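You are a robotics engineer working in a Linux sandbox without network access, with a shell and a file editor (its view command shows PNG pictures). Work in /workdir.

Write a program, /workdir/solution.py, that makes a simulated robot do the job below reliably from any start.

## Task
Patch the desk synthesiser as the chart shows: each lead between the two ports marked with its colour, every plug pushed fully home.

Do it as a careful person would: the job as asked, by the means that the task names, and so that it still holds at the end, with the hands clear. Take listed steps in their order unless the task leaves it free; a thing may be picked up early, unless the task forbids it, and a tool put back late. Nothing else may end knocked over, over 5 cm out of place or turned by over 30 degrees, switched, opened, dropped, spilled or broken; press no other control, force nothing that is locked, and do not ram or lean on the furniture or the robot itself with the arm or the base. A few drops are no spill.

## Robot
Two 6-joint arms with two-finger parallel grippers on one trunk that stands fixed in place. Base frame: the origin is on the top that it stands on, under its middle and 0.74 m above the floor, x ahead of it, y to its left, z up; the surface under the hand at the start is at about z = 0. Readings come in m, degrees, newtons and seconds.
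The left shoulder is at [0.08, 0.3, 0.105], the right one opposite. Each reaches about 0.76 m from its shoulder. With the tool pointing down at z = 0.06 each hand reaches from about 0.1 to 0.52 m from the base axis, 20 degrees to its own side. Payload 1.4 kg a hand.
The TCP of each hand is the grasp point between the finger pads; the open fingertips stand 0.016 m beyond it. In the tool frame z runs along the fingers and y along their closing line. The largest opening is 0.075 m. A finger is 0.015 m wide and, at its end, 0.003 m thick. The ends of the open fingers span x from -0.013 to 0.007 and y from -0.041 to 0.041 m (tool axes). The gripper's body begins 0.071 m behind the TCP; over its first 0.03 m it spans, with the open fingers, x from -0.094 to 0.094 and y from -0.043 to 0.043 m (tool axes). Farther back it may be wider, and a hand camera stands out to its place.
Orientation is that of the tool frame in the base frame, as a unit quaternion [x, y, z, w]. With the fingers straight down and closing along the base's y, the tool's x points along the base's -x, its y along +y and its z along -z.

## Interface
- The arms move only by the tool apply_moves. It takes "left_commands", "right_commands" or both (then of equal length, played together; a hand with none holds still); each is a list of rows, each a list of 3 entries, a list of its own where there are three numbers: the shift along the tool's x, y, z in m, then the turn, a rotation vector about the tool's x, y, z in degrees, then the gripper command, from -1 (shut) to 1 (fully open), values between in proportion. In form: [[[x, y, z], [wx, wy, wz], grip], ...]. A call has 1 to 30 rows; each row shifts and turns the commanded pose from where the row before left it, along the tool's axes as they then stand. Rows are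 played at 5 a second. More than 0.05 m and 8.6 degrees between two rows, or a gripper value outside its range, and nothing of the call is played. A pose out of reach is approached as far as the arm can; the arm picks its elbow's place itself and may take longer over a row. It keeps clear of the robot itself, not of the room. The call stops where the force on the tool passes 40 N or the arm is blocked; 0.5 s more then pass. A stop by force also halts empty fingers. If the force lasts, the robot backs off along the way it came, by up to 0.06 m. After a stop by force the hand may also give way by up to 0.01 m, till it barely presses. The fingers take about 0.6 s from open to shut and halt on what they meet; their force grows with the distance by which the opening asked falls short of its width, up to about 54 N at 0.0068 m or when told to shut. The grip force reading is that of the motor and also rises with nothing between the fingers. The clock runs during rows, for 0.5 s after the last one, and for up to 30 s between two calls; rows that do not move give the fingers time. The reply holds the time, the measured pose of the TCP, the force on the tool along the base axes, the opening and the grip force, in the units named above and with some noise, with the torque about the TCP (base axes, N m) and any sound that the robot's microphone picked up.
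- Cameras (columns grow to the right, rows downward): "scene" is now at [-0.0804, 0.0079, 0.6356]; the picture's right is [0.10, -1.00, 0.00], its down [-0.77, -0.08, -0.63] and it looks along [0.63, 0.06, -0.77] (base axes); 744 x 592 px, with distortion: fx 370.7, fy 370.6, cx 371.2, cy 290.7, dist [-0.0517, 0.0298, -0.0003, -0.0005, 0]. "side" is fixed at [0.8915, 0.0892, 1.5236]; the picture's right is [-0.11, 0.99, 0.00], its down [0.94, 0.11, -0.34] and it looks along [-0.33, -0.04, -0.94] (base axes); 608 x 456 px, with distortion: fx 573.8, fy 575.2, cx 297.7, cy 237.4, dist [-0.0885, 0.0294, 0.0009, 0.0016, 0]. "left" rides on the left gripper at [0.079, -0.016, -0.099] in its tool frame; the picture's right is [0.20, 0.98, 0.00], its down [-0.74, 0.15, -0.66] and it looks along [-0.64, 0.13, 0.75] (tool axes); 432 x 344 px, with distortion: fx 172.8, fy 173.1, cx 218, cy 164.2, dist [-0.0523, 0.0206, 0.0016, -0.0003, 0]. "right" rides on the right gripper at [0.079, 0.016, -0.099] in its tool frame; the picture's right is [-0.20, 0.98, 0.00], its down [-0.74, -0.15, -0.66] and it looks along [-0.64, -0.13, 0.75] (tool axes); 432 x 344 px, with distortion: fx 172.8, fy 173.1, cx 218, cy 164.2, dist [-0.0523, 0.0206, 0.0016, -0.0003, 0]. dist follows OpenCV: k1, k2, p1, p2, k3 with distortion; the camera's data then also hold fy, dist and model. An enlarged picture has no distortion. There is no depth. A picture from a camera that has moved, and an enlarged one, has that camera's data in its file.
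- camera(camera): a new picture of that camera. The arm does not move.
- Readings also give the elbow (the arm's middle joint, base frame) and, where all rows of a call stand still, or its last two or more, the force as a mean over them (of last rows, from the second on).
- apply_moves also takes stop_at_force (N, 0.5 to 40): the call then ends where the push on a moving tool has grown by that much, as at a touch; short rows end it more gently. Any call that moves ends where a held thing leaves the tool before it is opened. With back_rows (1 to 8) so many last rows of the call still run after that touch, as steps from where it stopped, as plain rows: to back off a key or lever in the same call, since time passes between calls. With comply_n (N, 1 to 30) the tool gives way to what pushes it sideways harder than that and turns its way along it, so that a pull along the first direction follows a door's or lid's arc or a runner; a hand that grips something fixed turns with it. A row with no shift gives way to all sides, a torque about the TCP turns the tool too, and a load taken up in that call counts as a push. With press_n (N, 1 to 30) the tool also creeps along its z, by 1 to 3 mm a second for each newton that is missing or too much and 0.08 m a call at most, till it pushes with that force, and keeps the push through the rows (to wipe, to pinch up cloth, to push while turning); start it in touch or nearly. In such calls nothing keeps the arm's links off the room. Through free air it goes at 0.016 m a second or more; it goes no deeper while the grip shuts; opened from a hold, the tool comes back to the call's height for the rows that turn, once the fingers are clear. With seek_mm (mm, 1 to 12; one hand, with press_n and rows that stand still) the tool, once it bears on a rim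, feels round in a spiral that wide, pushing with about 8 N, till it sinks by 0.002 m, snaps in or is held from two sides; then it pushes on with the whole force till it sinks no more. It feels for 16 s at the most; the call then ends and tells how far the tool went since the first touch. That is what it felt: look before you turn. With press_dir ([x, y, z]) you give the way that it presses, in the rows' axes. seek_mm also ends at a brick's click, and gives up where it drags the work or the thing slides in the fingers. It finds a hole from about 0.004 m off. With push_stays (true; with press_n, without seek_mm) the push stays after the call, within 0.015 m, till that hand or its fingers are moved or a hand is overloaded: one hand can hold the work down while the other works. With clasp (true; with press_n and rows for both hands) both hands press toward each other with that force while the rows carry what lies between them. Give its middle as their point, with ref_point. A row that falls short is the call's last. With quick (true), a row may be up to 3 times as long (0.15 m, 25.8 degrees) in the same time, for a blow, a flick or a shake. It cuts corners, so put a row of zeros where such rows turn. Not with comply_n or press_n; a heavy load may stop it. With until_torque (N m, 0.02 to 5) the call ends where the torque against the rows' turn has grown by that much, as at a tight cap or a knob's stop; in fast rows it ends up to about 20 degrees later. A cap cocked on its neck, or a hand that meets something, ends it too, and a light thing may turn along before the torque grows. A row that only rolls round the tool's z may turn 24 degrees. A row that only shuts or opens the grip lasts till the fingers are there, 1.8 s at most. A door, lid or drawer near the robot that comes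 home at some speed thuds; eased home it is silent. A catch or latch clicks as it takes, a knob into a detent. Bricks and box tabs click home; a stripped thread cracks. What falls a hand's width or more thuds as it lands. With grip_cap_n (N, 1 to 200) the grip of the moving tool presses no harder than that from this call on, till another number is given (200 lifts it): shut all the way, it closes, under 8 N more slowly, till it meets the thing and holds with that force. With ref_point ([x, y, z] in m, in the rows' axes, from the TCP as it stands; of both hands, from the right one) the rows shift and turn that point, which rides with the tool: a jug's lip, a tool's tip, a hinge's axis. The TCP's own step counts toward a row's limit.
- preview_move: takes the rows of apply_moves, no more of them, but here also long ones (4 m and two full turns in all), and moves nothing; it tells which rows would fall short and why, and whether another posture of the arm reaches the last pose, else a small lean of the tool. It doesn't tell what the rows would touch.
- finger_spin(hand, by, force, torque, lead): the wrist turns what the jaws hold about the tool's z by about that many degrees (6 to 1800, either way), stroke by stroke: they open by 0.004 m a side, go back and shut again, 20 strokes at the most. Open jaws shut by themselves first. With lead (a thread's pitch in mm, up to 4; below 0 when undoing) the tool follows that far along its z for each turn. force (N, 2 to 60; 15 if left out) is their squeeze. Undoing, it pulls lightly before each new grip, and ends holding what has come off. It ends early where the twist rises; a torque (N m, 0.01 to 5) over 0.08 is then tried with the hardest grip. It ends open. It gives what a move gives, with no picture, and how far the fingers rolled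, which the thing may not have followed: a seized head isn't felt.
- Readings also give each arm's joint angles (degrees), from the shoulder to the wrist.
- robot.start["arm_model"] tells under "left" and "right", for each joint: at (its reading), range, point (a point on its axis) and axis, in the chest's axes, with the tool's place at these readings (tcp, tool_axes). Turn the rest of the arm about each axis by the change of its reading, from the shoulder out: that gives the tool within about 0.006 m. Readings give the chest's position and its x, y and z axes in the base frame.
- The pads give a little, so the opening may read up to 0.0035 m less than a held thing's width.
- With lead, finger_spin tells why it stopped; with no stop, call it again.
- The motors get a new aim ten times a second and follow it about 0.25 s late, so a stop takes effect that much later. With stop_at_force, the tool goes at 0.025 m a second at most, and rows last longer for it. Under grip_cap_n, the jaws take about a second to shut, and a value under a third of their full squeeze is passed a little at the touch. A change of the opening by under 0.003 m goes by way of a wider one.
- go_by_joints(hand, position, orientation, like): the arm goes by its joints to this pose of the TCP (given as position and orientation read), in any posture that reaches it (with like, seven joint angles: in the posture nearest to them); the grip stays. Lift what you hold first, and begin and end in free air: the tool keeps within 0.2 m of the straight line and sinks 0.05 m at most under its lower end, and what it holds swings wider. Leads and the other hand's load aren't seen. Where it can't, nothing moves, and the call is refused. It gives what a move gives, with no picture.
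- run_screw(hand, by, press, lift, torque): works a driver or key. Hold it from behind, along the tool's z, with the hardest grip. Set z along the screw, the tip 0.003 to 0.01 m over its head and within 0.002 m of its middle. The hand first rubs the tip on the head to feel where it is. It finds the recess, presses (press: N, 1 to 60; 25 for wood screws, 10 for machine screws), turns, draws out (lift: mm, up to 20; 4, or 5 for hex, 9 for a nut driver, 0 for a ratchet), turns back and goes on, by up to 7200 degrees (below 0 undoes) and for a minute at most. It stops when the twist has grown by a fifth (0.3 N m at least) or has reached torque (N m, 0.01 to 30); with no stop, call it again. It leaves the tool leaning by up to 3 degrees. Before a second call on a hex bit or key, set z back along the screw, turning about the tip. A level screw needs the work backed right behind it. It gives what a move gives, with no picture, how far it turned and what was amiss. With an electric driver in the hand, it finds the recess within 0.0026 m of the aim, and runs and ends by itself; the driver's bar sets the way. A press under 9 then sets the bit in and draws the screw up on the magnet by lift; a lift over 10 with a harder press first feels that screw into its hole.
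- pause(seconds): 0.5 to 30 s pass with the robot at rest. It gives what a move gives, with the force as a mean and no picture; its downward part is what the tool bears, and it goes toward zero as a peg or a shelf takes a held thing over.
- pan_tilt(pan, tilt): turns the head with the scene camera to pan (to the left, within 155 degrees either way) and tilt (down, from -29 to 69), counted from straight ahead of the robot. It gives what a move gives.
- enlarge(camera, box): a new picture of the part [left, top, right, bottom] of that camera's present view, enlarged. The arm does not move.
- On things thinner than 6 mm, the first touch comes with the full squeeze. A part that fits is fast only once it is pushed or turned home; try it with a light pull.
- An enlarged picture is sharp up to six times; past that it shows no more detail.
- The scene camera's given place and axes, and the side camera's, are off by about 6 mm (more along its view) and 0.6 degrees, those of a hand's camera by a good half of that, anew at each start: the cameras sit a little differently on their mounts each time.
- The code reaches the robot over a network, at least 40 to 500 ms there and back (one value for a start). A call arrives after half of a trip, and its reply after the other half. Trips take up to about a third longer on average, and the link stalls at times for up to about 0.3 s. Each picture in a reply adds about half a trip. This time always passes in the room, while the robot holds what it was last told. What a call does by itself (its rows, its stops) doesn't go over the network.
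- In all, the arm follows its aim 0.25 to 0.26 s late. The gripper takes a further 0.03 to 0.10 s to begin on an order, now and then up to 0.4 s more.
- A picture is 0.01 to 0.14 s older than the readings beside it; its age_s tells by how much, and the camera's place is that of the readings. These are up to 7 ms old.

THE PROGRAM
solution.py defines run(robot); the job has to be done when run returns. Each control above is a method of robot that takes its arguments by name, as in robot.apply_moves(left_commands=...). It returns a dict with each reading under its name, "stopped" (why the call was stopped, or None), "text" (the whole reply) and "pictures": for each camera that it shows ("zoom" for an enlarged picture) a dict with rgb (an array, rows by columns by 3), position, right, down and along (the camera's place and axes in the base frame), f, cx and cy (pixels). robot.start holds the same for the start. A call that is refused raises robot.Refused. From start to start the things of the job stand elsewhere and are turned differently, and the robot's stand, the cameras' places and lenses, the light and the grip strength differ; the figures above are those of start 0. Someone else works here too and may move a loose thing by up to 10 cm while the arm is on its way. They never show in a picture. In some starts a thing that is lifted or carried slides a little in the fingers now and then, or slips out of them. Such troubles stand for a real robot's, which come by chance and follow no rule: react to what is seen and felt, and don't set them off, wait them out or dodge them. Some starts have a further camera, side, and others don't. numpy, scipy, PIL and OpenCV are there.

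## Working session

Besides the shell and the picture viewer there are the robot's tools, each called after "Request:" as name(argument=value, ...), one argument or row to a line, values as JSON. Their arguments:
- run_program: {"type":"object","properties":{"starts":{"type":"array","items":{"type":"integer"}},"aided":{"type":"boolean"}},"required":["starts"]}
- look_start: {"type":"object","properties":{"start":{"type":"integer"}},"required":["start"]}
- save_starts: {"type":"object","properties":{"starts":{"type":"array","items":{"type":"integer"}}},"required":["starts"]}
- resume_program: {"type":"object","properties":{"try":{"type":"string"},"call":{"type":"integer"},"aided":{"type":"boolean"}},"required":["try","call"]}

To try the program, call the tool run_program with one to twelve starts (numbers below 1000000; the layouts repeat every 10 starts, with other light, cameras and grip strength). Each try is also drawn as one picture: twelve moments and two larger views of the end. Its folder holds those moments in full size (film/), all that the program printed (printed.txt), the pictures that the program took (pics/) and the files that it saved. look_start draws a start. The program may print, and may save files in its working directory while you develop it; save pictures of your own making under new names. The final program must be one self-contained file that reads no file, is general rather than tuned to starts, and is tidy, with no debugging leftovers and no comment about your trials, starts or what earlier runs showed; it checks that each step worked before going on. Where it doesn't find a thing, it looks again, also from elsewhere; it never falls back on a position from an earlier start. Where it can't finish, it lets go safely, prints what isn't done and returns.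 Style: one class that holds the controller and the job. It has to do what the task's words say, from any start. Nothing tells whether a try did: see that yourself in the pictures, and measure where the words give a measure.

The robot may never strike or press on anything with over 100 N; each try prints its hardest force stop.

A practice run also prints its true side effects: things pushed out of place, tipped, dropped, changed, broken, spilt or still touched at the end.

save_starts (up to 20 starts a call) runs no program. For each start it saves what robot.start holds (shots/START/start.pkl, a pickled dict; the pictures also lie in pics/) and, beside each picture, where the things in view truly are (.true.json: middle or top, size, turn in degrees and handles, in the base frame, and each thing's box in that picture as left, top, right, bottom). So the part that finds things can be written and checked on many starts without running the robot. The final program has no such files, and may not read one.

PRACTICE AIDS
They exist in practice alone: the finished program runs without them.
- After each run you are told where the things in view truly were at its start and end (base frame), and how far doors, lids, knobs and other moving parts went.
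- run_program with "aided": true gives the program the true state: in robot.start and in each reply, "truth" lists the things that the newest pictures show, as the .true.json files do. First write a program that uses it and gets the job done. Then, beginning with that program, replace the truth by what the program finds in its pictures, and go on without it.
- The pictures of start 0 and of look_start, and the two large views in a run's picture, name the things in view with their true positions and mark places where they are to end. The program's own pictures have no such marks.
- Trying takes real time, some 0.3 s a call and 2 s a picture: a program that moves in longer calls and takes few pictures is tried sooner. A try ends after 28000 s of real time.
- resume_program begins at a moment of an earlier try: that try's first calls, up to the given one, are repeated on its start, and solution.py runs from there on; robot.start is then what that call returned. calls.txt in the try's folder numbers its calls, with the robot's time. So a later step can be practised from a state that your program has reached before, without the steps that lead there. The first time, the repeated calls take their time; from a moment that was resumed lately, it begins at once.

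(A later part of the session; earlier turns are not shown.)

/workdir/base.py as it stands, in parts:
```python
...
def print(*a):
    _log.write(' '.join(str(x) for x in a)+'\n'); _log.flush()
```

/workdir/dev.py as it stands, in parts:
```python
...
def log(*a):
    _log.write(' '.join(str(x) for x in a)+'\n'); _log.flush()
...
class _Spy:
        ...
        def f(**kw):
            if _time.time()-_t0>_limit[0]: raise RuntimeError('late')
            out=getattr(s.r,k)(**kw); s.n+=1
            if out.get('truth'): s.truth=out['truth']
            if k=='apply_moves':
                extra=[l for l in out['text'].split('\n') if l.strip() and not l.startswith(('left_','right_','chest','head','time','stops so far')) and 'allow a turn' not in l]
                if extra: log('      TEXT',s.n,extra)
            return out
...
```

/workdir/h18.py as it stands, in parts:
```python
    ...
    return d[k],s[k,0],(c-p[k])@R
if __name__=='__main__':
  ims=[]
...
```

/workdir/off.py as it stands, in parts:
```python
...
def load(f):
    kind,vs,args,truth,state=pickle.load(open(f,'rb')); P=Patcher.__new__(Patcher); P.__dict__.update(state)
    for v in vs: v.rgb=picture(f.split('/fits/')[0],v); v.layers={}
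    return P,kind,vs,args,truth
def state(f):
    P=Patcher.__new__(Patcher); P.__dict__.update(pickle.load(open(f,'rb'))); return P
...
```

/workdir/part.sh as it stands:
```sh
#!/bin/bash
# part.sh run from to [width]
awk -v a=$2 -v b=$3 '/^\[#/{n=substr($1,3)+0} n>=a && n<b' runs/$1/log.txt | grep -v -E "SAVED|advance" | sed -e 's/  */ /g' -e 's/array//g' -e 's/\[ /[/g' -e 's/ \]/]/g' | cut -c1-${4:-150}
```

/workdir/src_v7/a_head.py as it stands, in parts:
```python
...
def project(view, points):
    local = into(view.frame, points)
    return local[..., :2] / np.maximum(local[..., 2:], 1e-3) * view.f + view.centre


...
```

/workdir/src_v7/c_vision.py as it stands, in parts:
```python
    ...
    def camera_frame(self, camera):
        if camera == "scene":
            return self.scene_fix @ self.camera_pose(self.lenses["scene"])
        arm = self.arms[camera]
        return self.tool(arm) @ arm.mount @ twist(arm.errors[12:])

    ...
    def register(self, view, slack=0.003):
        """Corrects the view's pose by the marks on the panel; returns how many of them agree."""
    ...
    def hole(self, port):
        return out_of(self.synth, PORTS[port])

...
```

```bash
cd /workdir && ./part.sh 036_start59 89 165 170 | grep -v -E "steer|reg " | head -70; cat sn.py show.py pc.py
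```

```text
[#89 t191 r403] enter right 3
 glide 90 r z 253 lag [0.1 -0.5 -0.2 -0.3 0.1 0.3] F [6.4, 1.5, 3.9] held
 glide 92 r z 128 lag [-0. 0. 0.3 -0.5 0.2 0.1] F [2.6, -0.3, 1.9] held
 fit [93, 94] c [0.3996 -0.0345 0.1077] ax [-0.01 -0.02 -1.] tilt 1 dr [0.5 -0. 0.3] sc 0.28 0.71 [([0.403, -0.035, 0.108], 1)]
 held [3.5 -0.8 12.8] slant 58.4 skew -0.0 ('miss', ([-0.9, 2. , 18.7])) q [23. 8. 93. 40. 49. -42.]
 fit [96, 97] c [0.3993 -0.0359 0.0963] ax [-0. -0. -1.] tilt 0 dr [0.4 -0.1 0.2] sc 0.27 0.70 [([0.403, -0.036, 0.097], 0)]
 held [3.7 -0.7 12.8] slant 58.4 skew -0.3 ('miss', ([-0.6, 1.1, 7.3])) q [23. 8. 96. 36. 49. -42.]
 dip True
[#104 t210 r460] push right [0.402 -0.0374 0.0555]
 bear 105 1 tip [401.2 -38.2 -7.8] F [1.9, -0.3, 1.6]
 bear 106 2 tip [401.2 -38.8 -10.4] F [-3.9, -0.9, 0.6]
 bear 107 3.5 tip [399.7 -37.2 -14.3] F [-4.2, 0.7, 0.9]
 bear 108 5 tip [399.5 -37.4 -18.4] F [1.1, 2.0, 5.2]
 bear 109 0 tip [399.4 -35.8 -17.3] F [-1.2, -0.2, -1.2]
[#109 t216 r475] regrip right
[#109 t216 r475] let_go right
 fingers 110 (np.float64(0.024),) 0.0244 0.0
 glide 111 r z 121 lag [-0.2 -0.5 -1.1 0.9 0.5 -0.3] F [-3.6, 0.7, -3.1] free
[#111 t220 r482] rise right
 glide 112 r z 272 lag [-0.2 0.9 -1.3 0.6 0.4 0.1] F [-5.3, -0.4, -4.9] free
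 glide 113 r z 294 lag [-0.4 -0.4 -0.2 0.3 0.7 0.1] F [7.4, 0.2, 5.1] free
 travel 114 right [0. -12. 82. 70. 0. 0.] span 0.000 open 0.0244
 gauge 116 blue 3 False h 11.5 sc 0.11 [([0.403, -0.038, 0.072], 1)]
[#116 t227 r496] hang left [0.385 0.0162 0.25]
[#118 t241 r528] catch right blue@None ax [-0. -0. -1.] port None [0.385 0.0162 0.25]
 travel 119 right [8. 4. 60. 87. 61. -69.] span 0.000 open 0.0704
 seek [121, 122] True [17. 13. -4.] [0.13 0.27 -0.95] [([0.427, 0.024, 0.247], 14)]
 glide 123 r z 264 lag [0.1 0.4 -0.4 -0.3 -0.1 0.8] F [-2.8, -0.6, -2.1] free
 hanging [124, 125] c [0.4228 0.0133 0.2485] ax [0.13 0.28 -0.95] tilt 18 dr [-3.1 0.1 -3.9] sc 0.27 0.47 [([0.404, -0.016, 0.245], 6)] off [20. 32. -6.]
 hanging [127, 128] c [0.4084 0.0039 0.2454] ax [0.1 0.29 -0.95] tilt 18 dr [-1.4 -0.3 -1.5] sc 0.26 0.52 [([0.416, -0.004, 0.245], 9)] off [7. 22. -7.]
 hanging [130, 131] c [0.4104 0.0007 0.2435] ax [0.11 0.28 -0.95] tilt 18 dr [0.1 -2.2 0.1] sc 0.28 0.48 [([0.416, -0.006, 0.245], 9)] off [11. 18. -7.]
 hanging [134, 135] c [0.4194 0.001 0.2514] ax [0.11 0.3 -0.95] tilt 19 dr [-3.4 1.4 -4.3] sc 0.57 0.50 [([0.413, 0.003, 0.245], 10)] off [4. -3. 6.]
 hanging [138, 139] c [0.4102 -0.0024 0.2435] ax [0.09 0.28 -0.96] tilt 17 dr [2.1 0.1 2.6] sc 0.62 0.58 [([0.414, 0.0, 0.245], 9)] off [-2. -5. -2.]
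 hanging [142, 143] c [0.4108 0.0038 0.2437] ax [0.1 0.28 -0.95] tilt 17 dr [2.7 -1. 3.1] sc 0.43 0.42 [([0.415, 0.0, 0.245], 9)] off [0. 4. 7.]
 hanging [145, 146] c [0.4119 0.0012 0.2429] ax [0.09 0.29 -0.95] tilt 18 dr [1.6 -3.1 1.5] sc 0.27 0.51 [([0.414, -0.001, 0.245], 9)] off [0. 2. 4.]
 hanging [149, 150] c [0.4102 -0.0021 0.2437] ax [0.11 0.28 -0.95] tilt 18 dr [-0. -1.5 0.] sc 0.29 0.64 [([0.418, 0.0, 0.245], 10)] off [-4. -4. -1.]
 fingers 151 (0,) 0.0127 52.6
 fit [153] c [0.4123 -0.0043 0.2458] ax [0. 0.14 -0.99] tilt 8 dr [0.1 0.1 0.] sc 0.40 0.66 [([0.414, -0.002, 0.245], 8)]
 held [0.1 -0.2 5.4] slant 55.9 skew 0.1 q [25. 14. 60. 63. 55. -41.]
[#154 t296 r690] line_up
[#154 t296 r690] hover left [0.4125 0.1205 0.2122]
[#155 t302 r705] hover right [0.4 -0.0371 0.055]
[#156 t304 r710] hover left [0.4006 0.0831 0.0508]
[#157 t306 r714] insert right
 fit [158] c [0.3963 -0.0364 0.2356] ax [-0.01 -0. -1.] tilt 1 dr [0.1 0. -0.] sc 0.40 0.65 [([0.398, -0.033, 0.235], 1)]
 held [0.7 -0.2 4.7] slant 56.0 skew -0.1 q [24. 14. 56. 77. 50. -50.]
[#159 t306 r719] enter right 3
 glide 160 r z 248 lag [0.3 -0.6 -0. -0.5 -0.4 0.3] F [3.7, -1.0, 2.9] held
[#163 t309 r738] MOVED [23. 111.] -8.3
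 glide 165 r z 127 lag [0.5 0.7 0.1 -0.6 -0.5 0.7] F [-1.0, -1.7, 2.2] held
 fit [166, 167] c [0.4161 0.0792 0.1116] ax [0.01 -0. -1.] tilt 0 dr [0.5 -0.1 0.2] sc 0.35 0.71 [([0.42, 0.079, 0.112], 1)]
 held [-1. -0.7 7.7] slant 55.9 skew -0.1 ('miss', ([1.2, -2.1, 22.6])) q [37. 22. 76. 33. 38. -29.]
 fit [169, 170] c [0.4149 0.0826 0.095] ax [-0.01 -0.02 -1.] tilt 1 dr [0.5 -0.1 0.2] sc 0.41 0.70 [([0.418, 0.082, 0.095], 1)]
 held [-0.9 -0.8 7.6] slant 56.3 skew 0.1 ('miss', ([-0.3, 0.8, 6.])) q [38. 24. 77. 31. 38. -29.]
 dip False
 bear 176 -1.5 tip [420. 85.7 11.1] F [-2.9, -2.0, -0.3]
 dip False
 bear 185 -1.5 tip [417.4 85.7 8.7] F [-3.3, -1.5, 0.2]
 fit [187, 188] c [0.4149 0.0828 0.0974] ax [0.01 -0. -1.] tilt 0 dr [0.1 -0.1 -0.1] sc 0.31 0.66 [([0.418, 0.082, 0.098], 0)]
 held [-0.8 -0.7 8.2] slant 56.2 skew -0.5 ('miss', ([0.1, 1.5, 8.4])) q [38. 23. 78. 30. 38. -28.]
 dip True
"""sn.py cols WxH run:key ... (key: substring, or -N for the last N)"""
import sys,glob,tools,cv2
cols,size=sys.argv[1:3]; size=tuple(map(int,size.split('x'))); ims=[]
for a in sys.argv[3:]:
    run,_,keys=a.partition(':')
    for d in sorted(glob.glob(f'runs/{run}' if '_' in run else f'runs/{run}_*')):
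        fs=sorted(glob.glob(d+'/snaps/*'))
        fs=fs[int(keys):] if keys.startswith('-') else [f for f in fs if any(k in f.split('/')[-1] for k in keys.split(','))]
        for f in fs:
            im=cv2.resize(cv2.imread(f)[80:,50:-50],size,interpolation=3); cv2.putText(im,d.split('start')[-1]+':'+f.split('/')[-1][:-4].lstrip('0'),(2,13),0,.45,(0,255,255)); ims.append(im)
tools.mont(ims,'tmp/o.png',int(cols))
"""show.py cols run:from-to[:step] ..."""
from off import *
import sys
ims=[]; size=int(os.environ.get('S',250))
for a in sys.argv[2:]:
  run,rng,*st=a.split(':'); lo,hi=map(int,rng.split('-'))
  for f in [f for f in sorted(glob.glob(f'runs/{run}/fits/*')) if lo<=int(f.split('/')[-1][:4])<=hi][::int(st[0]) if st else 1]:
    P,kind,vs,args,truth=load(f)
    for fit in args[-1]:
        for v in vs:
            g=SimpleNamespace(**fit.__dict__); g.point=g.point+getattr(g,'drift',0)*(v.camera in HANDS)
            im=draw(P,v,[g],size=size); cv2.putText(im,run.split('start')[1]+':'+f.split('/')[-1][:4],(2,size-5),0,.5,(0,255,255)); ims.append(im)
tools.mont(ims,'tmp/o.png',int(sys.argv[1]))
"""pc.py cols WxH run:call,call,... or run:from-to : the program's own pictures by call number"""
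import sys,glob,tools,cv2,re
cols,size=sys.argv[1:3]; size=tuple(map(int,size.split('x'))); ims=[]
for a in sys.argv[3:]:
    run,keys=a.split(':')
    calls=[int(l.split()[0]) for l in open(f'runs/{run}/calls.txt') if 'enlarge' in l]
    fs=sorted(glob.glob(f'runs/{run}/pics/*zoom.png'),key=lambda f:int(f.split('/')[-1].split('_')[0]))
    m=dict(zip(calls[::-1],fs[::-1]))
    for k in keys.split(','):
        lo,hi=(map(int,k.split('-')) if '-' in k else (int(k),int(k)))
        for c in range(lo,hi+1):
            if c in m:
                im=cv2.resize(cv2.imread(m[c]),size,interpolation=3); cv2.putText(im,run.split('start')[-1]+':%d'%c,(2,13),0,.5,(0,255,255)); ims.append(im)
tools.mont(ims,'tmp/o.png',int(cols))
```

```bash
cd /workdir && cat src/c_vision.py src/d_plugs.py
```

```text
    # Cameras

    @staticmethod
    def camera_pose(picture):
        axes = np.array([picture["right"], picture["down"], picture["along"]]).T
        return pose(picture["position"], Rotation.from_matrix(axes).as_matrix())

    def camera_frame(self, camera):
        if camera == "scene":
            return self.scene_fix @ self.camera_pose(self.lenses["scene"])
        arm = self.arms[camera]
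        return self.tool(arm) @ arm.mount @ twist(arm.errors[12:])

    def look(self, camera, targets, margin=0.02):
        """An enlarged view of one or more places, as far as the camera takes them in."""
        lens, frame = self.lenses[camera], self.camera_frame(camera)
        whole = SimpleNamespace(frame=frame, f=lens["f"], centre=[lens["cx"], lens["cy"]])
        full = np.array(lens["rgb"].shape[1::-1])
        rim = np.reshape(targets, (-1, 1, 3)) + margin * np.r_[frame[:3, :2].T, -frame[:3, :2].T]
        rim = np.clip(project(whole, rim.reshape(-1, 3)), 0, full)
        half = full / 2 * np.clip((np.ptp(rim, axis=0) / full).max(), 1 / 7, 1)
        middle = np.clip((rim.min(0) + rim.max(0)) / 2, half, full - half)
        box = np.r_[middle - half, middle + half].round().astype(int).tolist()
        picture = self.robot.enlarge(camera=camera, box=box)["pictures"]["zoom"]
        return SimpleNamespace(camera=camera, frame=frame, rgb=picture["rgb"].astype(np.float32) / 255,
                               f=picture["f"], centre=np.array([picture["cx"], picture["cy"]]), layers={},
                               hands=[(arm, self.tool(arm), self.opening(arm)) for arm in self.arms.values()])

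    # Panel and chart

    @staticmethod
    def ink(view, frame, middle, half, step):
        """A face-on map of the dark print round a point of a plane."""
        xs, ys = (np.arange(-round(h / step), round(h / step) + 1) * step for h in half)
        points = out_of(frame, grid(xs, ys, [0])[:, :, 0] + middle)
        shown = in_picture(view, points)
        grey = sample(view, view.rgb, points).mean(-1)
        paper = cv2.morphologyEx(grey, cv2.MORPH_CLOSE, np.ones((int(0.011 / step) | 1,) * 2))
        return (paper - grey) / (paper + 0.08) * shown

    @staticmethod
    def ring(step, radius, hole):
        reach = round(0.0108 / step)
        r = norm(grid(*[np.arange(-reach, reach + 1) * step] * 2))
        soft = max(0.0006, 0.8 * step)
        return (0.8 * ramp(hole - r, -soft / 2, soft / 2) + 0.6 * np.exp(-((r - radius) / soft) ** 2)).astype("f4")

    @staticmethod
    def best_shift(responses, spots, step):
        """Where a pattern of spots meets the most response, each in its map: mean and shift."""
        total = sum(np.roll(response, -(spot[:2] / step).round().astype(int), (0, 1))
                    for response, spot in zip(responses, spots)) / len(spots)
        index = np.unravel_index(total.argmax(), total.shape)
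        return total.max(), np.append((index - (np.array(total.shape) - 1) / 2) * step, 0)

    @staticmethod
    def widened(response):
        return cv2.GaussianBlur(cv2.dilate(np.maximum(response, 0) ** 2, np.ones((7, 7))), (0, 0), 1.5)

    def search_panel(self, view, guess, reach, turns):
        """The pose near the guess at which the panel's marks show best in this view."""
        ink, responses = self.ink(view, guess, 0, (reach + 0.09, reach + 0.14), 0.0008), []
        for _, pattern in self.marks:
            pattern = cv2.GaussianBlur(pattern, (3, 3), 0)[::2, ::2]
            padded = np.pad(ink, [(size // 2, (size - 1) // 2) for size in pattern.shape])
            responses.append(self.widened(cv2.matchTemplate(padded, pattern, cv2.TM_CCOEFF_NORMED)))
        spots = np.array([middle for middle, _ in self.marks])
        fits = [(*self.best_shift(responses, spots @ turn(Z, yaw).T, 0.0008), yaw) for yaw in turns]
        _, shift, yaw = max(fits, key=lambda fit: fit[0])
        return guess @ pose(shift, turn(Z, yaw))

    def match_marks(self, view, synth, reach, least=0.66):
        """The panel's marks that show within reach of where they should, and their pixels."""
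        step, found, pixels = 0.0004, [], []
        for middle, pattern in self.marks:
            half = (np.array(pattern.shape) // 2) * step
            if not in_picture(view, out_of(synth, middle + grid([-1, 1], [-1, 1], [0]) * [*half, 0] * 0.7)).all():
                continue
            match = cv2.matchTemplate(self.ink(view, synth, middle, half + reach, step), pattern, cv2.TM_CCOEFF_NORMED)
            i, j = np.unravel_index(match.argmax(), match.shape)
            if match[i, j] < least or not (0 < i < len(match) - 1 and 0 < j < match.shape[1] - 1):
                continue
            fine = [(a - c) / min(2 * (a - 2 * b + c), -1e-9)
                    for a, b, c in (match[i - 1:i + 2, j], match[i, j - 1:j + 2])]
            shift = (np.add((i, j), fine) - (np.array(match.shape) - 1) / 2) * step
            found.append(middle)
            pixels.append(project(view, out_of(synth, middle + [*shift, 0])))
        return np.reshape(found, (-1, 3)), np.reshape(pixels, (-1, 2))

    def register(self, view, slack=0.003):
        """Corrects the view's pose by the marks on the panel; returns how many of them agree."""
        first, motion = view.frame, np.zeros(6)
        spread = np.repeat([slack, 3 * slack], 3)

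        def misses(motion):
            view.frame = first @ twist(motion * spread)
            return np.r_[(project(view, out_of(self.synth, found)) - pixels).ravel() / 0.4, motion]

        for reach in (0.014, 0.003):
            found, pixels = self.match_marks(view, self.synth, reach)
            for loss in ("soft_l1", "cauchy"):
                motion = least_squares(misses, motion, loss=loss, f_scale=1.5, max_nfev=40).x
            agreeing = (norm(misses(motion)[:-6].reshape(-1, 2)) < 3).sum()
        if agreeing < 2:
            view.frame = first
        return agreeing

    def find_panel(self):
        """Finds the synthesiser, corrects the head camera by it and learns its lettering."""
        ahead = pose([0.43, 0, PANEL_Z])
        for pan, tilt in ((0, 55), (-20, 50), (20, 50), (0, 40)):
            self.reading = self.robot.pan_tilt(pan=pan, tilt=tilt)
            self.lenses["scene"] = self.robot.camera(camera="scene")["pictures"]["scene"]
            view = self.look("scene", ahead[:3, 3], 0.28)
            self.marks = [(port, self.ring(0.0004, 0.0081, 0.0038)) for port in PORTS]
            self.synth = self.search_panel(view, ahead, 0.2, np.arange(-40, 41, 2) * DEG)
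            view = self.look("scene", self.synth[:3, 3], 0.13)
            if self.follow_panel(view, self.synth) and self.register(view) >= 12:
                self.scene_fix = view.frame @ np.linalg.inv(self.camera_pose(self.lenses["scene"]))
                for label in np.r_[PORTS + 0.0175 * X, PORTS[::3] - 0.027 * X]:
                    self.marks.append((label, self.ink(view, self.synth, label, (0.0072, 0.018), 0.0004)))
                self.mat = self.synth
                return
        raise Setback("the synthesiser was not found")

    def follow_panel(self, view, guess):
        """Slides and turns the synthesiser's pose on the desk till it fits a head camera view."""
        found, pixels = self.match_marks(view, guess, 0.008)
        if len(found) < 5:
            return False

        def moved(slide):
            return guess @ pose([*slide[:2], 0], turn(Z, slide[2]))

        fit = least_squares(lambda slide: (project(view, out_of(moved(slide), found)) - pixels).ravel(),
                            np.zeros(3), loss="soft_l1")
        if np.median(abs(fit.fun)) > 4:
            return False
        self.synth = moved(fit.x)
        return True

    def track_panel(self):
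        """Checks where the synthesiser stands now."""
        view = self.look("scene", self.synth[:3, 3], 0.13)
        if not self.follow_panel(view, self.synth):
            guess = self.search_panel(self.look("scene", self.synth[:3, 3], 0.25), self.synth, 0.13, np.arange(-30, 31, 2) * DEG)
            view = self.look("scene", guess[:3, 3], 0.13)
            if not self.follow_panel(view, guess):
                raise Setback("the synthesiser's ports do not show")
        for plug in self.plugs:
            if plug.port is not None:
                plug.point = np.append(self.hole(plug.port)[:2], plug.point[2])

    def panel_moved(self):
        """Whether the synthesiser has left the place where it was last seen."""
        before = out_of(self.synth, PORTS)
        try:
            self.track_panel()
        except Setback:
            return True
        return norm(out_of(self.synth, PORTS) - before).max() > 0.003

    def hole(self, port):
        return out_of(self.synth, PORTS[port])

    def learn_errors(self, arm, view):
        """Refits the arm's errors to all camera poses that the panel has shown so far."""
        arm.sightings.append((self.joints(arm), view.frame))
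        joints, frames = map(np.array, zip(*arm.sightings))
        spread = np.repeat([2 * DEG, 0.009, 0.002, 0.003, 0.005, 0.4 * DEG], [9, 2, 1, 2, 1, 3])
        probes = np.array([[0, 0, 0.04, 1], [0.06, 0, 0.16, 1], [-0.06, 0, 0.16, 1], [0, -0.08, 0.16, 1]]).T

        def misses(errors):
            cameras = self.true_pose(arm, joints, errors * spread) @ arm.mount @ twist((errors * spread)[12:])
            return np.r_[((cameras - frames) @ probes)[:, :3].ravel() / 0.0007, errors]

        arm.errors = least_squares(misses, arm.errors / spread, loss="soft_l1", f_scale=2).x * spread

    def read_chart(self, view):
        """Finds the chart in a view and notes the colour that it gives each port."""
        step, fits = 0.001, []
        for x, yaw in itertools.product(np.arange(0.2, 0.33, 0.012), np.arange(-12, 13, 3) * DEG):
            sheet = pose([x, 0, 0], turn(Z, yaw) @ SHEET_AXES) @ pose([-0.15, 0, 0])
            response = self.widened(self.dot_response(view, sheet, (0.15, 0.32), step))
            score, shift = self.best_shift(itertools.repeat(response), SHEET_DOTS + 0.15 * X, step)
            fits.append((score - abs(shift[0]), sheet @ pose(shift + 0.15 * X)))
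        sheet = max(fits, key=lambda fit: fit[0])[1]
        spots, scores = [], []
        for spot in SHEET_DOTS:
            response = self.dot_response(view, sheet @ pose(spot), (0.018, 0.018), step / 2)
            index = np.unravel_index(response.argmax(), response.shape)
            spots.append(spot + np.append(np.subtract(index, len(response) // 2) * step / 2, 0))
            scores.append(response.max())
        pixels = project(view, out_of(sheet, np.array(spots)))

        def standing(place):
            return pose([*place[:2], 0], turn(Z, place[2]) @ SHEET_AXES)

        fit = least_squares(lambda place: (project(view, out_of(standing(place), SHEET_DOTS)) - pixels).ravel(),
                            [*sheet[:2, 3], 0], loss="soft_l1")
        if min(scores[:15]) < 0.3 or np.median(abs(fit.fun)) > 2.5:
            return False
        patch = grid([-1, 0, 1], [-1, 0, 1], [0]).reshape(-1, 3) * 0.003
        spots = np.array(spots)[:, None] + patch
        fill = np.median(sample(view, view.rgb, out_of(sheet, spots)), 1)
        beside = np.concatenate([spots + 0.018 * Y, spots - 0.018 * Y], 1)
        paper = np.percentile(sample(view, view.rgb, out_of(sheet, beside)).mean(-1), 70, axis=1)
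        likeness = np.array([self.colour_map(fill[None], colour, 2)[0] for colour in COLOURS])
        likeness[-1] *= ramp(fill.mean(1) / (paper + 0.001), 0.8, 1.2)
        rows, ports = linear_sum_assignment(np.repeat(likeness[:, :15], 2, 0), maximize=True)
        if likeness[rows // 2, ports].min() < 0.1:
            return False
        self.chart = standing(fit.x)
        self.wanted = dict(zip(COLOURS, ports.reshape(-1, 2).tolist()))
        return True

    def trace_chart(self):
        """Corrects the chart's place by the bright ends of its top edge, which the upper arms pass closely."""
        along = np.linspace(0.16, 0.26, 20)
        edge = grid([-0.307], np.r_[along, -along], [-0.002]).reshape(-1, 3)
        view = self.look("scene", out_of(self.chart, edge), 0.04)
        tries = grid(*[np.arange(-20, 21) * 0.0015] * 2, np.arange(-8, 9) * 0.5 * DEG).reshape(-1, 3)
        sheets = pose(self.chart[:3, 3] + tries * [1, 1, 0], turn(Z, tries[:, 2]) @ self.chart[:3, :3])
        points = edge @ np.swapaxes(sheets[:, :3, :3], 1, 2) + sheets[:, None, :3, 3]
        before, on, behind = (sample(view, view.rgb, points + x * X).min(-1) for x in (-0.008, 0, 0.008))
        scores = np.maximum(on - np.maximum(before, behind), 0) @ np.sign(0.21 - abs(edge[:, 1]))
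        self.chart = sheets[np.argmax(scores - 10 * norm(tries * [1, 1, 0.2]))]

    @staticmethod
    def dot_response(view, sheet, half, step):
        """A face-on map of how much each place of the sheet looks like the middle of a dot."""
        xs, ys = (np.arange(-round(h / step), round(h / step) + 1) * step for h in half)
        image = sample(view, view.rgb, out_of(sheet, grid(xs, ys, [0])[:, :, 0])).min(-1)
        down, across = np.gradient(cv2.GaussianBlur(image, (0, 0), 0.0006 / step))
        slope = (down + 1j * across) ** 2
        slope /= abs(slope) + (12 * step) ** 2
        offsets = grid(*[np.arange(-round(0.012 / step), round(0.012 / step) + 1) * step] * 2) @ [1, 1j]
        rim = np.exp(-((abs(offsets) - 0.0085) / 0.0016) ** 2)
        rim = rim / rim.sum() * np.exp(2j * np.angle(offsets))
        return sum(cv2.matchTemplate(part(slope).astype("f4"), part(rim).astype("f4"), cv2.TM_CCORR)
                   for part in (np.real, np.imag))

    # Seeing plugs

    @staticmethod
    def colour_map(rgb, colour, leeway=1):
        """How much each pixel looks like the lead's colour, from 0 to 1."""
        hue, saturation, value = cv2.split(cv2.cvtColor(rgb, cv2.COLOR_RGB2HSV))
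        if COLOURS[colour] is None:
            return ramp(saturation, 0.36, 0.2) * ramp(value, 0.15, 0.7)
        middle, spread, least = COLOURS[colour]
        off = abs((hue - middle + 180) % 360 - 180) / spread
        return ramp(off, 1.3 * leeway, 0.7 / leeway) * ramp(saturation, least - 0.08, least + 0.1) * ramp(value, 0.05, 0.14)

    def layers(self, view, colour, blur):
        """The view's colours and its likeness to the lead, blurred by so many pixels."""
        key = colour, max(round(2 * np.log2(blur)), -1)
        if key not in view.layers:
            layers = np.dstack([np.sqrt(view.rgb), self.colour_map(view.rgb, colour)]).astype(np.float32)
            view.layers[key] = cv2.GaussianBlur(layers, (0, 0), 2 ** (key[1] / 2))
        return view.layers[key]

    @staticmethod
    def outline(points, axes, eye):
        """Samples of plugs' outlines as seen from the eye: place, outward direction, station."""
        sides = ([(t, BODY_RADIUS) for t in np.linspace(-0.002, 0.002 - BODY, 8)]
                 + [(t, SHAFT_RADIUS) for t in np.linspace(0.006, SHAFT - 0.003, 7)]
                 + [(-0.033, 0.00375), (-0.036, 0.0033)])
        rims = ([(-0.0001, 0.0068, a, 1) for a in (35, 50, 130, 145)]
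                + [(0.0001 - BODY, 0.0068, a, -1) for a in (30, 40, 140, 150)]
                + [(SHAFT - 0.0029, SHAFT_RADIUS, a, 1) for a in range(45, 136, 15)])
        station, radius, angle, end = np.array([(*side, a, 0) for side in sides for a in (0, 180)] + rims).T
        axes = axes[..., None, :]
        middles = points[..., None, :] + station[:, None] * axes
        ray = unit(eye - middles)
        across = unit(np.cross(axes, ray))
        depth = np.cross(across, axes) * -np.sign(dot(ray, axes) * end)[..., None]
        cos, sin = np.cos(angle * DEG)[:, None], np.sin(angle * DEG)[:, None]
        lengthwise = np.cross(ray, across) * end[:, None]
        rounded = station[:, None] > 0
        outward = unit(across * cos * np.where(rounded, 1, abs(dot(ray, axes))[..., None] + 1e-6) + lengthwise * sin)
        return middles + radius[:, None] * np.where(rounded, outward, across * cos + depth * sin), outward, station

    def hidden(self, view, points):
        """Which points a hand, an arm, the synthesiser or the picture's edge hides."""
        eye = view.frame[:3, 3]
        steps = np.cumsum(np.linspace(0.001, 0.008, 20) if view.camera in HANDS else np.linspace(0.001, 0.028, 32))
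        sight = points[..., None, :] + unit(eye - points)[..., None, :] * steps[:, None]
        blocked = box_distance(into(self.synth, sight), [-0.128, -0.16, -0.05], [0.08, 0.16, 0]) < 0
        for arm, tool, opening in view.hands:
            x, y, z = np.moveaxis(into(tool, sight), -1, 0)
            back, out = 0.018 - z, abs(y) - opening / 2
            within = (back > 0) & (back < 0.18) & (x < 0.008) & (x > np.maximum(-0.009 - 1.2 * back, -0.096))
            blocked |= within & np.where(back < 0.075, (out > -0.0008) & (out < 0.005 + 0.35 * back), abs(y) < 0.045)
            if view.camera != arm.hand:
                links = self.chain(arm, self.solve(arm, tool))[1][1:5]
                for start, end in zip(links, links[1:]):
                    blocked |= line_distance(sight, start, end) < 0.035
        return blocked.any(-1) | ~in_picture(view, points)

    def edge_strength(self, colour, inner, outer, station):
        """How much pairs of samples just inside and outside an outline speak for it."""
        contrast = norm(inner[..., :3] - outer[..., :3])
        likeness = inner[..., 3] * (1 - (0.8 if COLOURS[colour] else 0.2) * outer[..., 3])
        metal = 1 - inner[..., 3] * (0.8 if COLOURS[colour] else 0)
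        return contrast / (contrast + 0.06) * np.where(station > 0, metal, likeness)

    def edge_samples(self, view, colour, points, axes, gap):
        """Samples at a gap inside and outside the outlines of supposed plugs, and their stations."""
        places, outward, station = self.outline(points, axes, view.frame[:3, 3])
        layers = self.layers(view, colour, 0.45 * gap * view.f / max(into(view.frame, points)[..., 2].mean(), 0.05))
        shown = in_picture(view, places + 2 * gap * outward)[..., None]
        return *(sample(view, layers, places + side * gap * outward) * shown for side in (-1, 1)), station

    def plug_scores(self, view, colour, points, axes, gap):
        """The edge strength along the outlines of supposed plugs, with gap as the tolerance.

        On the desk, only its darkness tells a shaft from a white cable.
        """
        inner, outer, station = self.edge_samples(view, colour, points, axes, gap)
        scores = self.edge_strength(colour, inner, outer, station)
        if not COLOURS[colour] and points[..., 2].mean() < ALOFT:
            layers = self.layers(view, colour, 0.001 * view.f / norm(points - view.frame[:3, 3]).mean())
            light = sample(view, layers, points[..., None, :] + station[:, None] * axes[..., None, :])[..., :3].min(-1)
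            darker = ramp(light[..., BODY_SIDES].max(-1, keepdims=True) - light, 0.05, 0.17)
            scores *= np.where(station > 0, 0.2 + 0.8 * darker, 1)
        return scores

    def hanging_scores(self, view, colour, points, axis, gap):
        """How well supposed plugs stand out from any background: even in colour, with both sides showing."""
        inner, outer, station = self.edge_samples(view, colour, points, axis, gap)
        edges = self.edge_strength(colour, inner, outer, station)
        scores = 0.3 + edges[..., SHOULDER.start:].mean(-1)
        for part in (BODY_SIDES, SHAFT_SIDES):
            sides = inner[..., part, :3].reshape(points.shape[:-1] + (-1, 2, 3))
            even = 1 / (1 + (norm(sides - np.median(sides, -3, keepdims=True)) / 0.08) ** 2)
            scores = scores * np.sqrt((edges[..., part].reshape(even.shape) * even).prod(-1)).mean(-1)
        return scores

    def held_scores(self, view, colour, points, axes):
        """How well supposed plugs show by what stands out of the fingers: an even shaft, its tip and its shoulder."""
        inner, outer, _ = self.edge_samples(view, colour, points, axes, 0.0011)
        edges = 1 - 1 / (1 + (norm((inner - outer)[..., :3]) / 0.06) ** 2)
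        coloured = edges * (inner[..., 3] if COLOURS[colour] else 0.5 + 0.5 * inner[..., 3])
        metal = edges - 0.8 * coloured if COLOURS[colour] else edges
        shaft = inner[:, SHAFT_SIDES, :3].reshape(len(points), -1, 2, 3)
        sides = metal[:, SHAFT_SIDES].reshape(shaft.shape[:3]) / (1 + (norm(shaft - np.median(shaft, 1)[:, None]) / 0.1) ** 2)
        tip = edges[:, TIP] / (1 + (norm(inner[:, TIP, :3] - shaft[:, -1:].mean(2)) / 0.15) ** 2)
        return sides.prod(2).mean(1) * (1 + tip.mean(1) + coloured[:, SHOULDER].mean(1)) / 2 + 0.3 * coloured[:, BODY_SIDES].mean(1)

    def scatter_fit(self, views, colour, place, spread):
        """The plug pose that fits best among those that place makes of parameters round zero."""
        tries = self.random.normal(size=(700, len(spread))) * spread
        for gap, width in ((0.0022, 0.35), (0.0016, 0.18), (0.001, 0.08), (0.0007, 0)):
            points, axes = place(tries)
            scores = sum(self.plug_scores(view, colour, points, axes, gap).mean(-1) for view in views)
            best = tries[np.argsort(-scores)[:12]]
            tries = np.r_[best, np.repeat(best, 25, 0) + self.random.normal(size=(300, len(spread))) * spread * width]
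        return points[scores.argmax()], axes[scores.argmax()]

    def edge_fit(self, views, colour, point, axis, ties=(), drift=np.zeros(3), slack=0.0005, reach=0.0012):
        """Fits a plug to the edges near its outline; returns point, axis, drift and scores.

        A tie (station, normal, offset, tolerance) keeps a point of the axis near a plane.
        The drift, about as large as slack, is how far off a hand's camera sees the plug.
        """
        def seen_at(view):
            return point + drift * (view.camera in HANDS)

        offsets = np.arange(-34, 35) * 0.0001
        shown = [~self.hidden(view, self.outline(seen_at(view), axis, view.frame[:3, 3])[0]) for view in views]
        for width in np.r_[np.geomspace(reach, 0.00025, 9), 0.00025]:
            rows = [np.eye(9)[6:] / slack, np.eye(9)[:6] / np.repeat([0.003, 0.1, 1], 3), [np.r_[0 * X, axis, 0 * X] * 1e4]]
            sides = [-drift / slack, np.zeros(7)]
            for station, normal, offset, tolerance in ties:
                rows.append([np.r_[normal, station * normal, 0 * X] / tolerance])
                sides.append([(offset - (point + station * axis) @ normal) / tolerance])
            for view, seen in zip(views, shown):
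                places, outward, station = self.outline(seen_at(view), axis, view.frame[:3, 3])
                pixel = norm(point - view.frame[:3, 3]) / view.f
                lag = 2 * int(np.clip(round(1.2 * pixel / 0.0001), 3, 10))
                profile = sample(view, self.layers(view, colour, 0.7),
                                 places[:, None] + outward[:, None] * offsets[:, None])
                middles = offsets[lag // 2:-lag // 2]
                contrast = norm(profile[:, :-lag, :3] - profile[:, lag:, :3])
                weight = self.edge_strength(colour, profile[:, :-lag], profile[:, lag:], station[:, None]) ** 2
                weight *= np.exp(-0.5 * (middles / max(width, pixel)) ** 2)
                shift = (weight * contrast) @ middles / ((weight * contrast).sum(1) + 1e-9)
                trust = np.sqrt(weight.max(1)) * seen / (0.0002 + 0.5 * pixel)
                rows.append(np.c_[outward, station[:, None] * outward, outward * (view.camera in HANDS)] * trust[:, None])
                sides.append(1.3 * shift * trust)
            change = np.linalg.lstsq(np.concatenate(rows), np.concatenate(sides), rcond=None)[0]
            point, axis, drift = point + change[:3], unit(axis + change[3:6]), drift + change[6:]
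        scores = np.array([self.plug_scores(view, colour, seen_at(view), axis, 0.0007) for view in views]) * shown
        body, shaft = (scores[:, part].sum() / max(np.array(shown)[:, part].sum(), 8)
                       for part in (station < 0, station > 0))
        return SimpleNamespace(point=point, axis=axis, drift=drift, body=body, shaft=shaft, score=body ** 0.6 * shaft ** 0.4)

    def ground(self, points):
        """The height of the desk, the mat or the panel under the points."""
        on_mat = box_distance(into(self.mat, points)[..., :2], [-0.18, -0.405], [0.163, 0.405]) < 0
        on_panel = box_distance(into(self.synth, points)[..., :2], [-0.128, -0.16], [0.08, 0.16]) < 0
        return np.where(on_panel, PANEL_Z, MAT_Z * on_mat)

    def blobs(self, view, colour, middle, reach):
        """Where things of the colour and as thick as a plug's body would rest on the desk."""
        offsets = np.arange(-reach, reach, 0.001)
        points = grid(offsets, offsets, [0])[:, :, 0] + middle
        layers = sample(view, self.layers(view, colour, 0.7), points)
        likeness = layers[..., 3] * (1 if COLOURS[colour] else 2 * layers[..., :3].min(-1) ** 2)
        thick, wide = (cv2.morphologyEx(likeness, cv2.MORPH_OPEN, cv2.getStructuringElement(cv2.MORPH_ELLIPSE, (k, k)))
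                       for k in (9, 29))
        strength = cv2.GaussianBlur(thick - wide, (0, 0), 6)
        peaks = (strength == cv2.dilate(strength, np.ones((15, 15)))) & (strength > 0.08)
        eye = view.frame[:3, 3]
        rays = (points[peaks] - eye)[:, None]
        sight = eye + rays * (np.arange(0.07, 0.0065, -0.001)[:, None] - eye[2]) / rays[..., 2:]
        resting = sight[np.arange(len(rays)), np.argmax(sight[..., 2] < self.ground(sight) + BODY_RADIUS + 0.0005, 1)]
        able = (into(self.mat, resting)[:, 0] < 0.17) & (self.chart_distance(resting) > 0.02)
        if not COLOURS[colour]:
            able &= resting[:, 2] < 0.03
        return resting[able & ~self.hidden(view, resting)]

    def likely_plugs(self, view, colour, middle, reach):
        """For each blob, the plug lying or leaning there whose outline shows best."""
        tries = grid([-0.005, 0, 0.005], [-0.002, 0.002], [0], HEADINGS[::2], [0, 0.6]).reshape(-1, 5)
        guesses = []
        for resting in self.blobs(view, colour, middle, reach):
            scores = self.plug_scores(view, colour, *self.leaning(view, resting, tries), 0.0025).mean(-1)
            guesses.append(SimpleNamespace(camera=view.camera, resting=resting, score=scores.max()))
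        return guesses

    @staticmethod
    def leaning(view, resting, tries):
        """Plugs seen at a resting place, from shifts along, across and up, heading and dip."""
        along, across, up, heading, dip = tries.T
        level, ray = turn(Z, heading), view.frame[:3, 3] - resting
        axes = (level @ turn(Y, dip))[..., 0]
        rise = np.maximum(0.044 * abs(np.sin(dip)) - 0.005, 0) + np.maximum(up, 0)
        return (resting + (along + BODY / 2)[:, None] * axes + across[:, None] * level[..., 1]
                + rise[:, None] * ray / ray[2]), axes

    def spot_plugs(self, colour, guesses, found):
        """Takes a close look at the best guesses and adds the loose plugs that show, up to two."""
        for guess in sorted(guesses, key=lambda guess: -guess.score)[:5]:
            eye = self.camera_frame(guess.camera)[:3, 3]
            if len(found) == 2 or guess.score < 0.25:
                break
            if any(line_distance(self.middle(each), eye, guess.resting) < 0.014 for each in found):
                continue
            fit = self.fit_on_ray(self.look(guess.camera, guess.resting, 0.065), colour, guess.resting)
            if min(fit.score, fit.body) > 0.42 and all(norm(self.middle(fit) - self.middle(each)) > 0.012 for each in found):
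                found.append(fit)

    def fit_on_ray(self, view, colour, resting):
        """Fits a plug whose body shows in the view as if it rested at this place."""
        tries = grid(np.linspace(-0.009, 0.009, 5), [-0.003, 0, 0.003], [0], HEADINGS[::2], [0, 0.5, 1]).reshape(-1, 5)
        scores = self.plug_scores(view, colour, *self.leaning(view, resting, tries), 0.002).mean(-1)
        flat, fits = tries[:, 4] == 0, []
        ahead = np.cos(tries[:, 3] - tries[np.argmax(scores * flat), 3]) > 0
        for group, dip in ((flat & ahead, 0.1), (flat & ~ahead, 0.1), (~flat, 0.3)):
            best = tries[np.argmax(scores * group)]
            start = self.scatter_fit([view], colour, lambda change: self.leaning(view, resting, best + change),
                                     np.array([0.003, 0.002, 0.012, 0.15, dip]))
            fits.append(self.rested([view], colour, self.edge_fit([view], colour, *start)))
        return max(fits, key=lambda fit: fit.score)

    def rested(self, views, colour, fit, slack=0.0005):
        """Refits a loose plug as resting on what is under it: flat, unless a tilt fits clearly better."""
        stations = np.array([SHAFT - 0.001, 0, -BODY])
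        points = fit.point + stations[:, None] * fit.axis
        rest = self.ground(points) + norm(fit.axis[:2]) * np.array([SHAFT_RADIUS, BODY_RADIUS, BODY_RADIUS])
        lowest = np.argmin(points[:, 2] - rest)
        if abs(points[lowest, 2] - rest[lowest]) > 0.015:
            return fit
        tilted = self.edge_fit(views, colour, fit.point, fit.axis, [(stations[lowest], Z, rest[lowest], 0.001)], fit.drift, slack)
        rays, height = points - views[0].frame[:3, 3], self.ground(self.middle(fit)) + BODY_RADIUS
        points = points + rays * (height - points[:, 2:]) / rays[:, 2:]
        flat = self.edge_fit(views, colour, points[1], unit(points[0] - points[2]),
                             [(station, Z, height, 0.00005) for station in (0, -BODY)], fit.drift, slack)
        return flat if flat.score > 0.93 * tilted.score else tilted

    @staticmethod
    def middle(plug):
        return plug.point - plug.axis * BODY / 2
```

```bash
cd /workdir && python3 pc.py 3 620x493 036_start59:116 036_start51:113,114 036_start58:995-996; grep -h "gauge" runs/03[256]_*/log.txt | grep -v -E "File|self\." | awk '{print $3,$4,$5,$9}' | sort -k4 -n | head -40 | tr '\n' ';'
```

```text
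blue 3 False 0.00;blue 3 False 0.00;red 6 True 0.00;white 14 False 0.04;blue 3 False 0.11;orange 2 True 0.11;blue 10 True 0.18;blue 3 False 0.18;blue 10 True 0.21;yellow 8 True 0.23;blue 10 True 0.26;blue 3 False 0.26;blue 13 True 0.28;white 7 True 0.28;blue 10 True 0.29;white 14 True 0.29;white 0 False 0.30;white 11 False 0.30;yellow 9 True 0.31;blue 3 False 0.32;blue 13 True 0.33;blue 3 False 0.33;blue 3 False 0.33;green 3 True 0.33;blue 10 True 0.34;blue 3 False 0.34;green 9 False 0.34;white 7 True 0.34;white 7 True 0.34;blue 10 True 0.35;blue 10 True 0.35;orange 11 False 0.35;orange 2 True 0.35;orange 2 True 0.35;white 7 True 0.35;white 7 True 0.35;white 7 True 0.35;white 7 True 0.35;white 7 True 0.35;blue 10 True 0.36;
```

View /workdir/tmp/o.png

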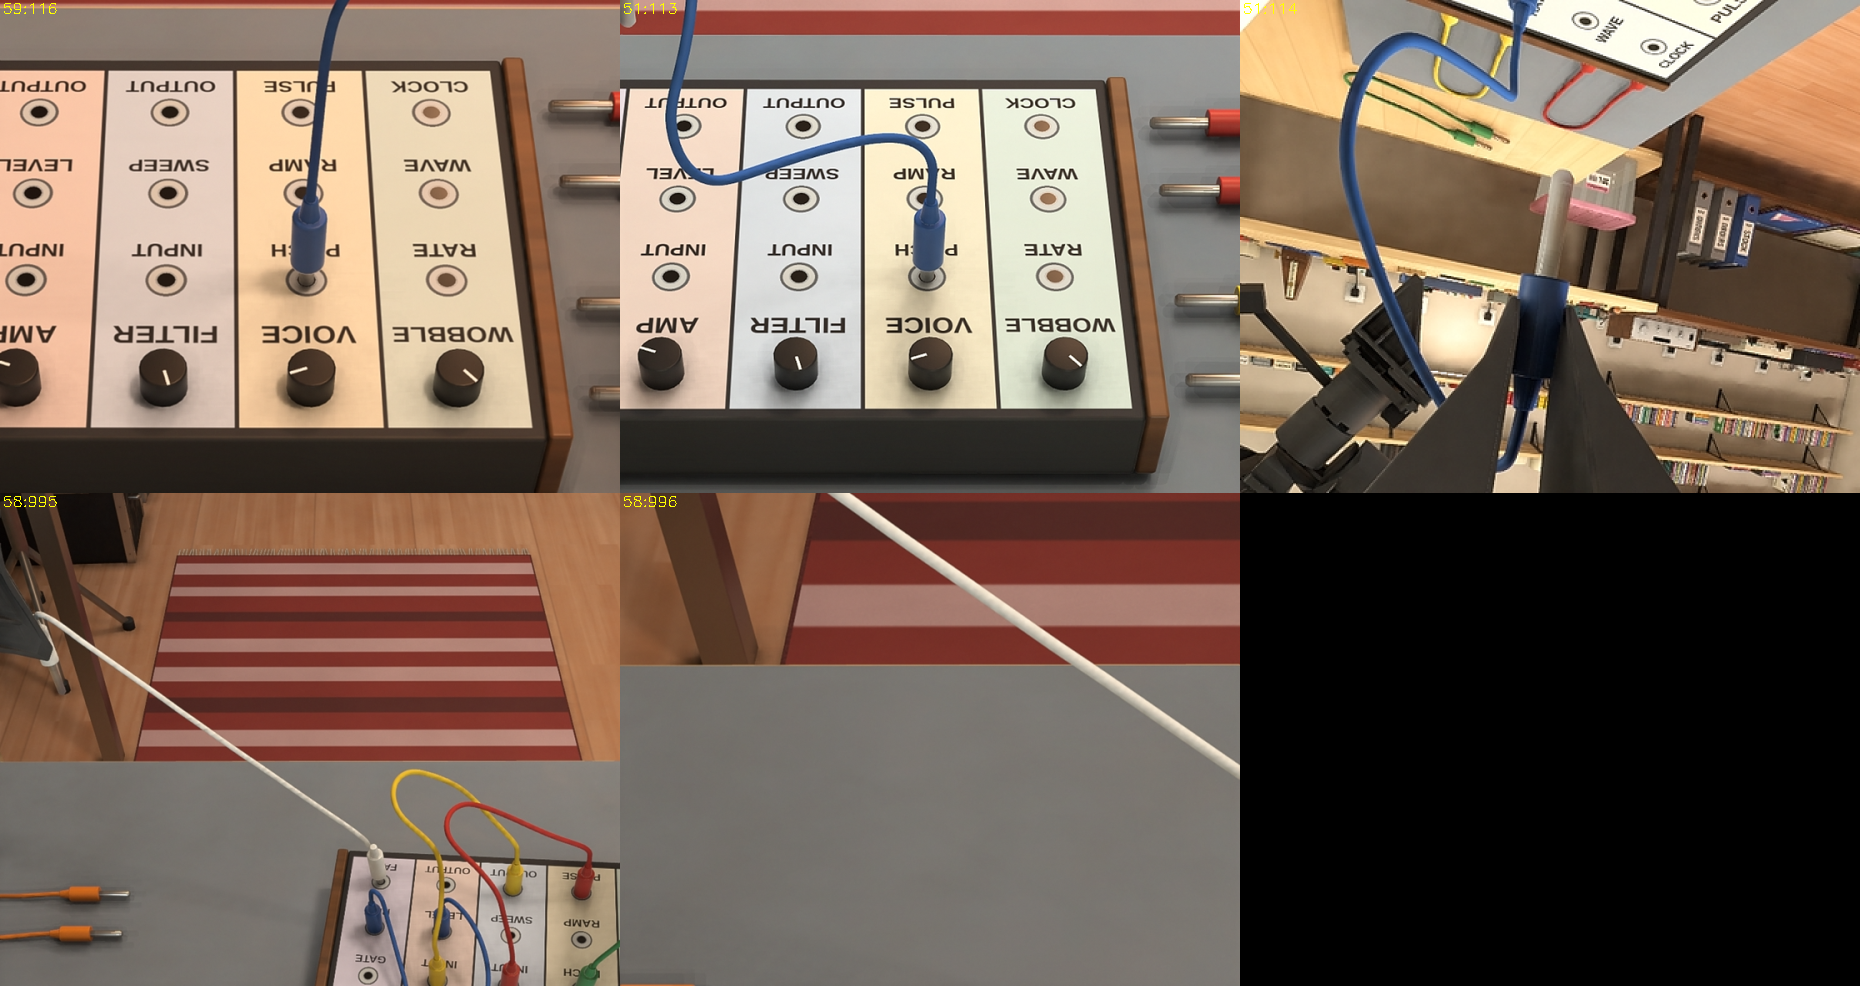

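```bash
cd /workdir && grep "gauge" runs/03[256]_*/log.txt | grep -v -E "File|self\." | awk '$10<0.2' | cut -c1-140
cat > g1.py <<'E'
from off import *
import re
def views(runs):
    for run in runs:
        calls=[int(l.split()[0]) for l in open(f'{run}/calls.txt') if 'enlarge' in l]
        fs=sorted(glob.glob(f'{run}/pics/*zoom.png'),key=lambda f:int(f.split('/')[-1].split('_')[0]))
        m=dict(zip(calls[::-1],fs[::-1]))
        sts=sorted(int(re.search(r'_(\d+)\.pkl',f)[1]) for f in glob.glob(run+'/state_[0-9]*.pkl'))
        for l in open(run+'/log.txt'):
            if l.startswith('    gauge'):
                w=l.split(); n=int(w[1])
                if n not in m: continue
                P=state(f'{run}/state_{min(sts,key=lambda s:abs(s-n))}.pkl')
                j=json.load(open(m[n][:-4]+'.json'))
                v=SimpleNamespace(camera='scene',frame=P.camera_frame('scene'),rgb=cv2.imread(m[n])[...,::-1].astype('f4')/255,f=j['f'],centre=np.array([j['cx'],j['cy']]),layers={},hands=[])
                yield run[5:],n,P,v,w[2],int(w[3]),w[4]=='True',float(w[6]),float(w[8]),eval(l[l.index('['):])
if __name__=='__main__':
    out=[]
    for run,n,P,v,col,port,home,h,sc,tr in views(sorted(glob.glob('runs/03[256]_*'))):
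        k=P.register(v)
        c=project(v,P.hole(port)).round().astype(int); x0,y0=max(c[0]-100,0),max(c[1]-170,0)
        crop=SimpleNamespace(camera='scene',frame=v.frame,rgb=(v.rgb[y0:y0+250,x0:x0+200]*255).round().astype('u1'),f=v.f,centre=v.centre-[x0,y0],layers={},hands=[])
        out.append((run,n,P.synth,crop,col,port,home,h,sc,tr,k))
    pickle.dump(out,open('tmp/gauges.pkl','wb')); print(len(out))
E
time python3 g1.py
```

```text
runs/032_start20/log.txt:    gauge 671 red 6 True h 21.0 sc 0.00 [([0.619, -0.009, 0.058], 48)]
runs/032_start21/log.txt:    gauge 138 blue 3 False h -2.0 sc 0.00 [([0.528, 0.0, 0.063], 82)]
runs/032_start25/log.txt:    gauge 119 blue 3 False h -2.0 sc 0.00 [([0.52, -0.135, 0.063], 82)]
runs/035_start33/log.txt:    gauge 1269 blue 10 True h 0.0 sc 0.18 [([0.451, 0.078, 0.059], 0)]
runs/036_start53/log.txt:    gauge 1569 orange 2 True h 0.0 sc 0.11 []
runs/036_start58/log.txt:    gauge 996 white 14 False h 24.8 sc 0.04 [([0.48, 0.225, 0.237], 4)]
runs/036_start59/log.txt:    gauge 116 blue 3 False h 11.5 sc 0.11 [([0.403, -0.038, 0.072], 1)]
runs/036_start59/log.txt:    gauge 209 blue 3 False h 9.2 sc 0.18 [([0.418, 0.08, 0.07], 1)]
704
real	2m25.593s
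user	1m55.837s
sys	0m3.115s
```

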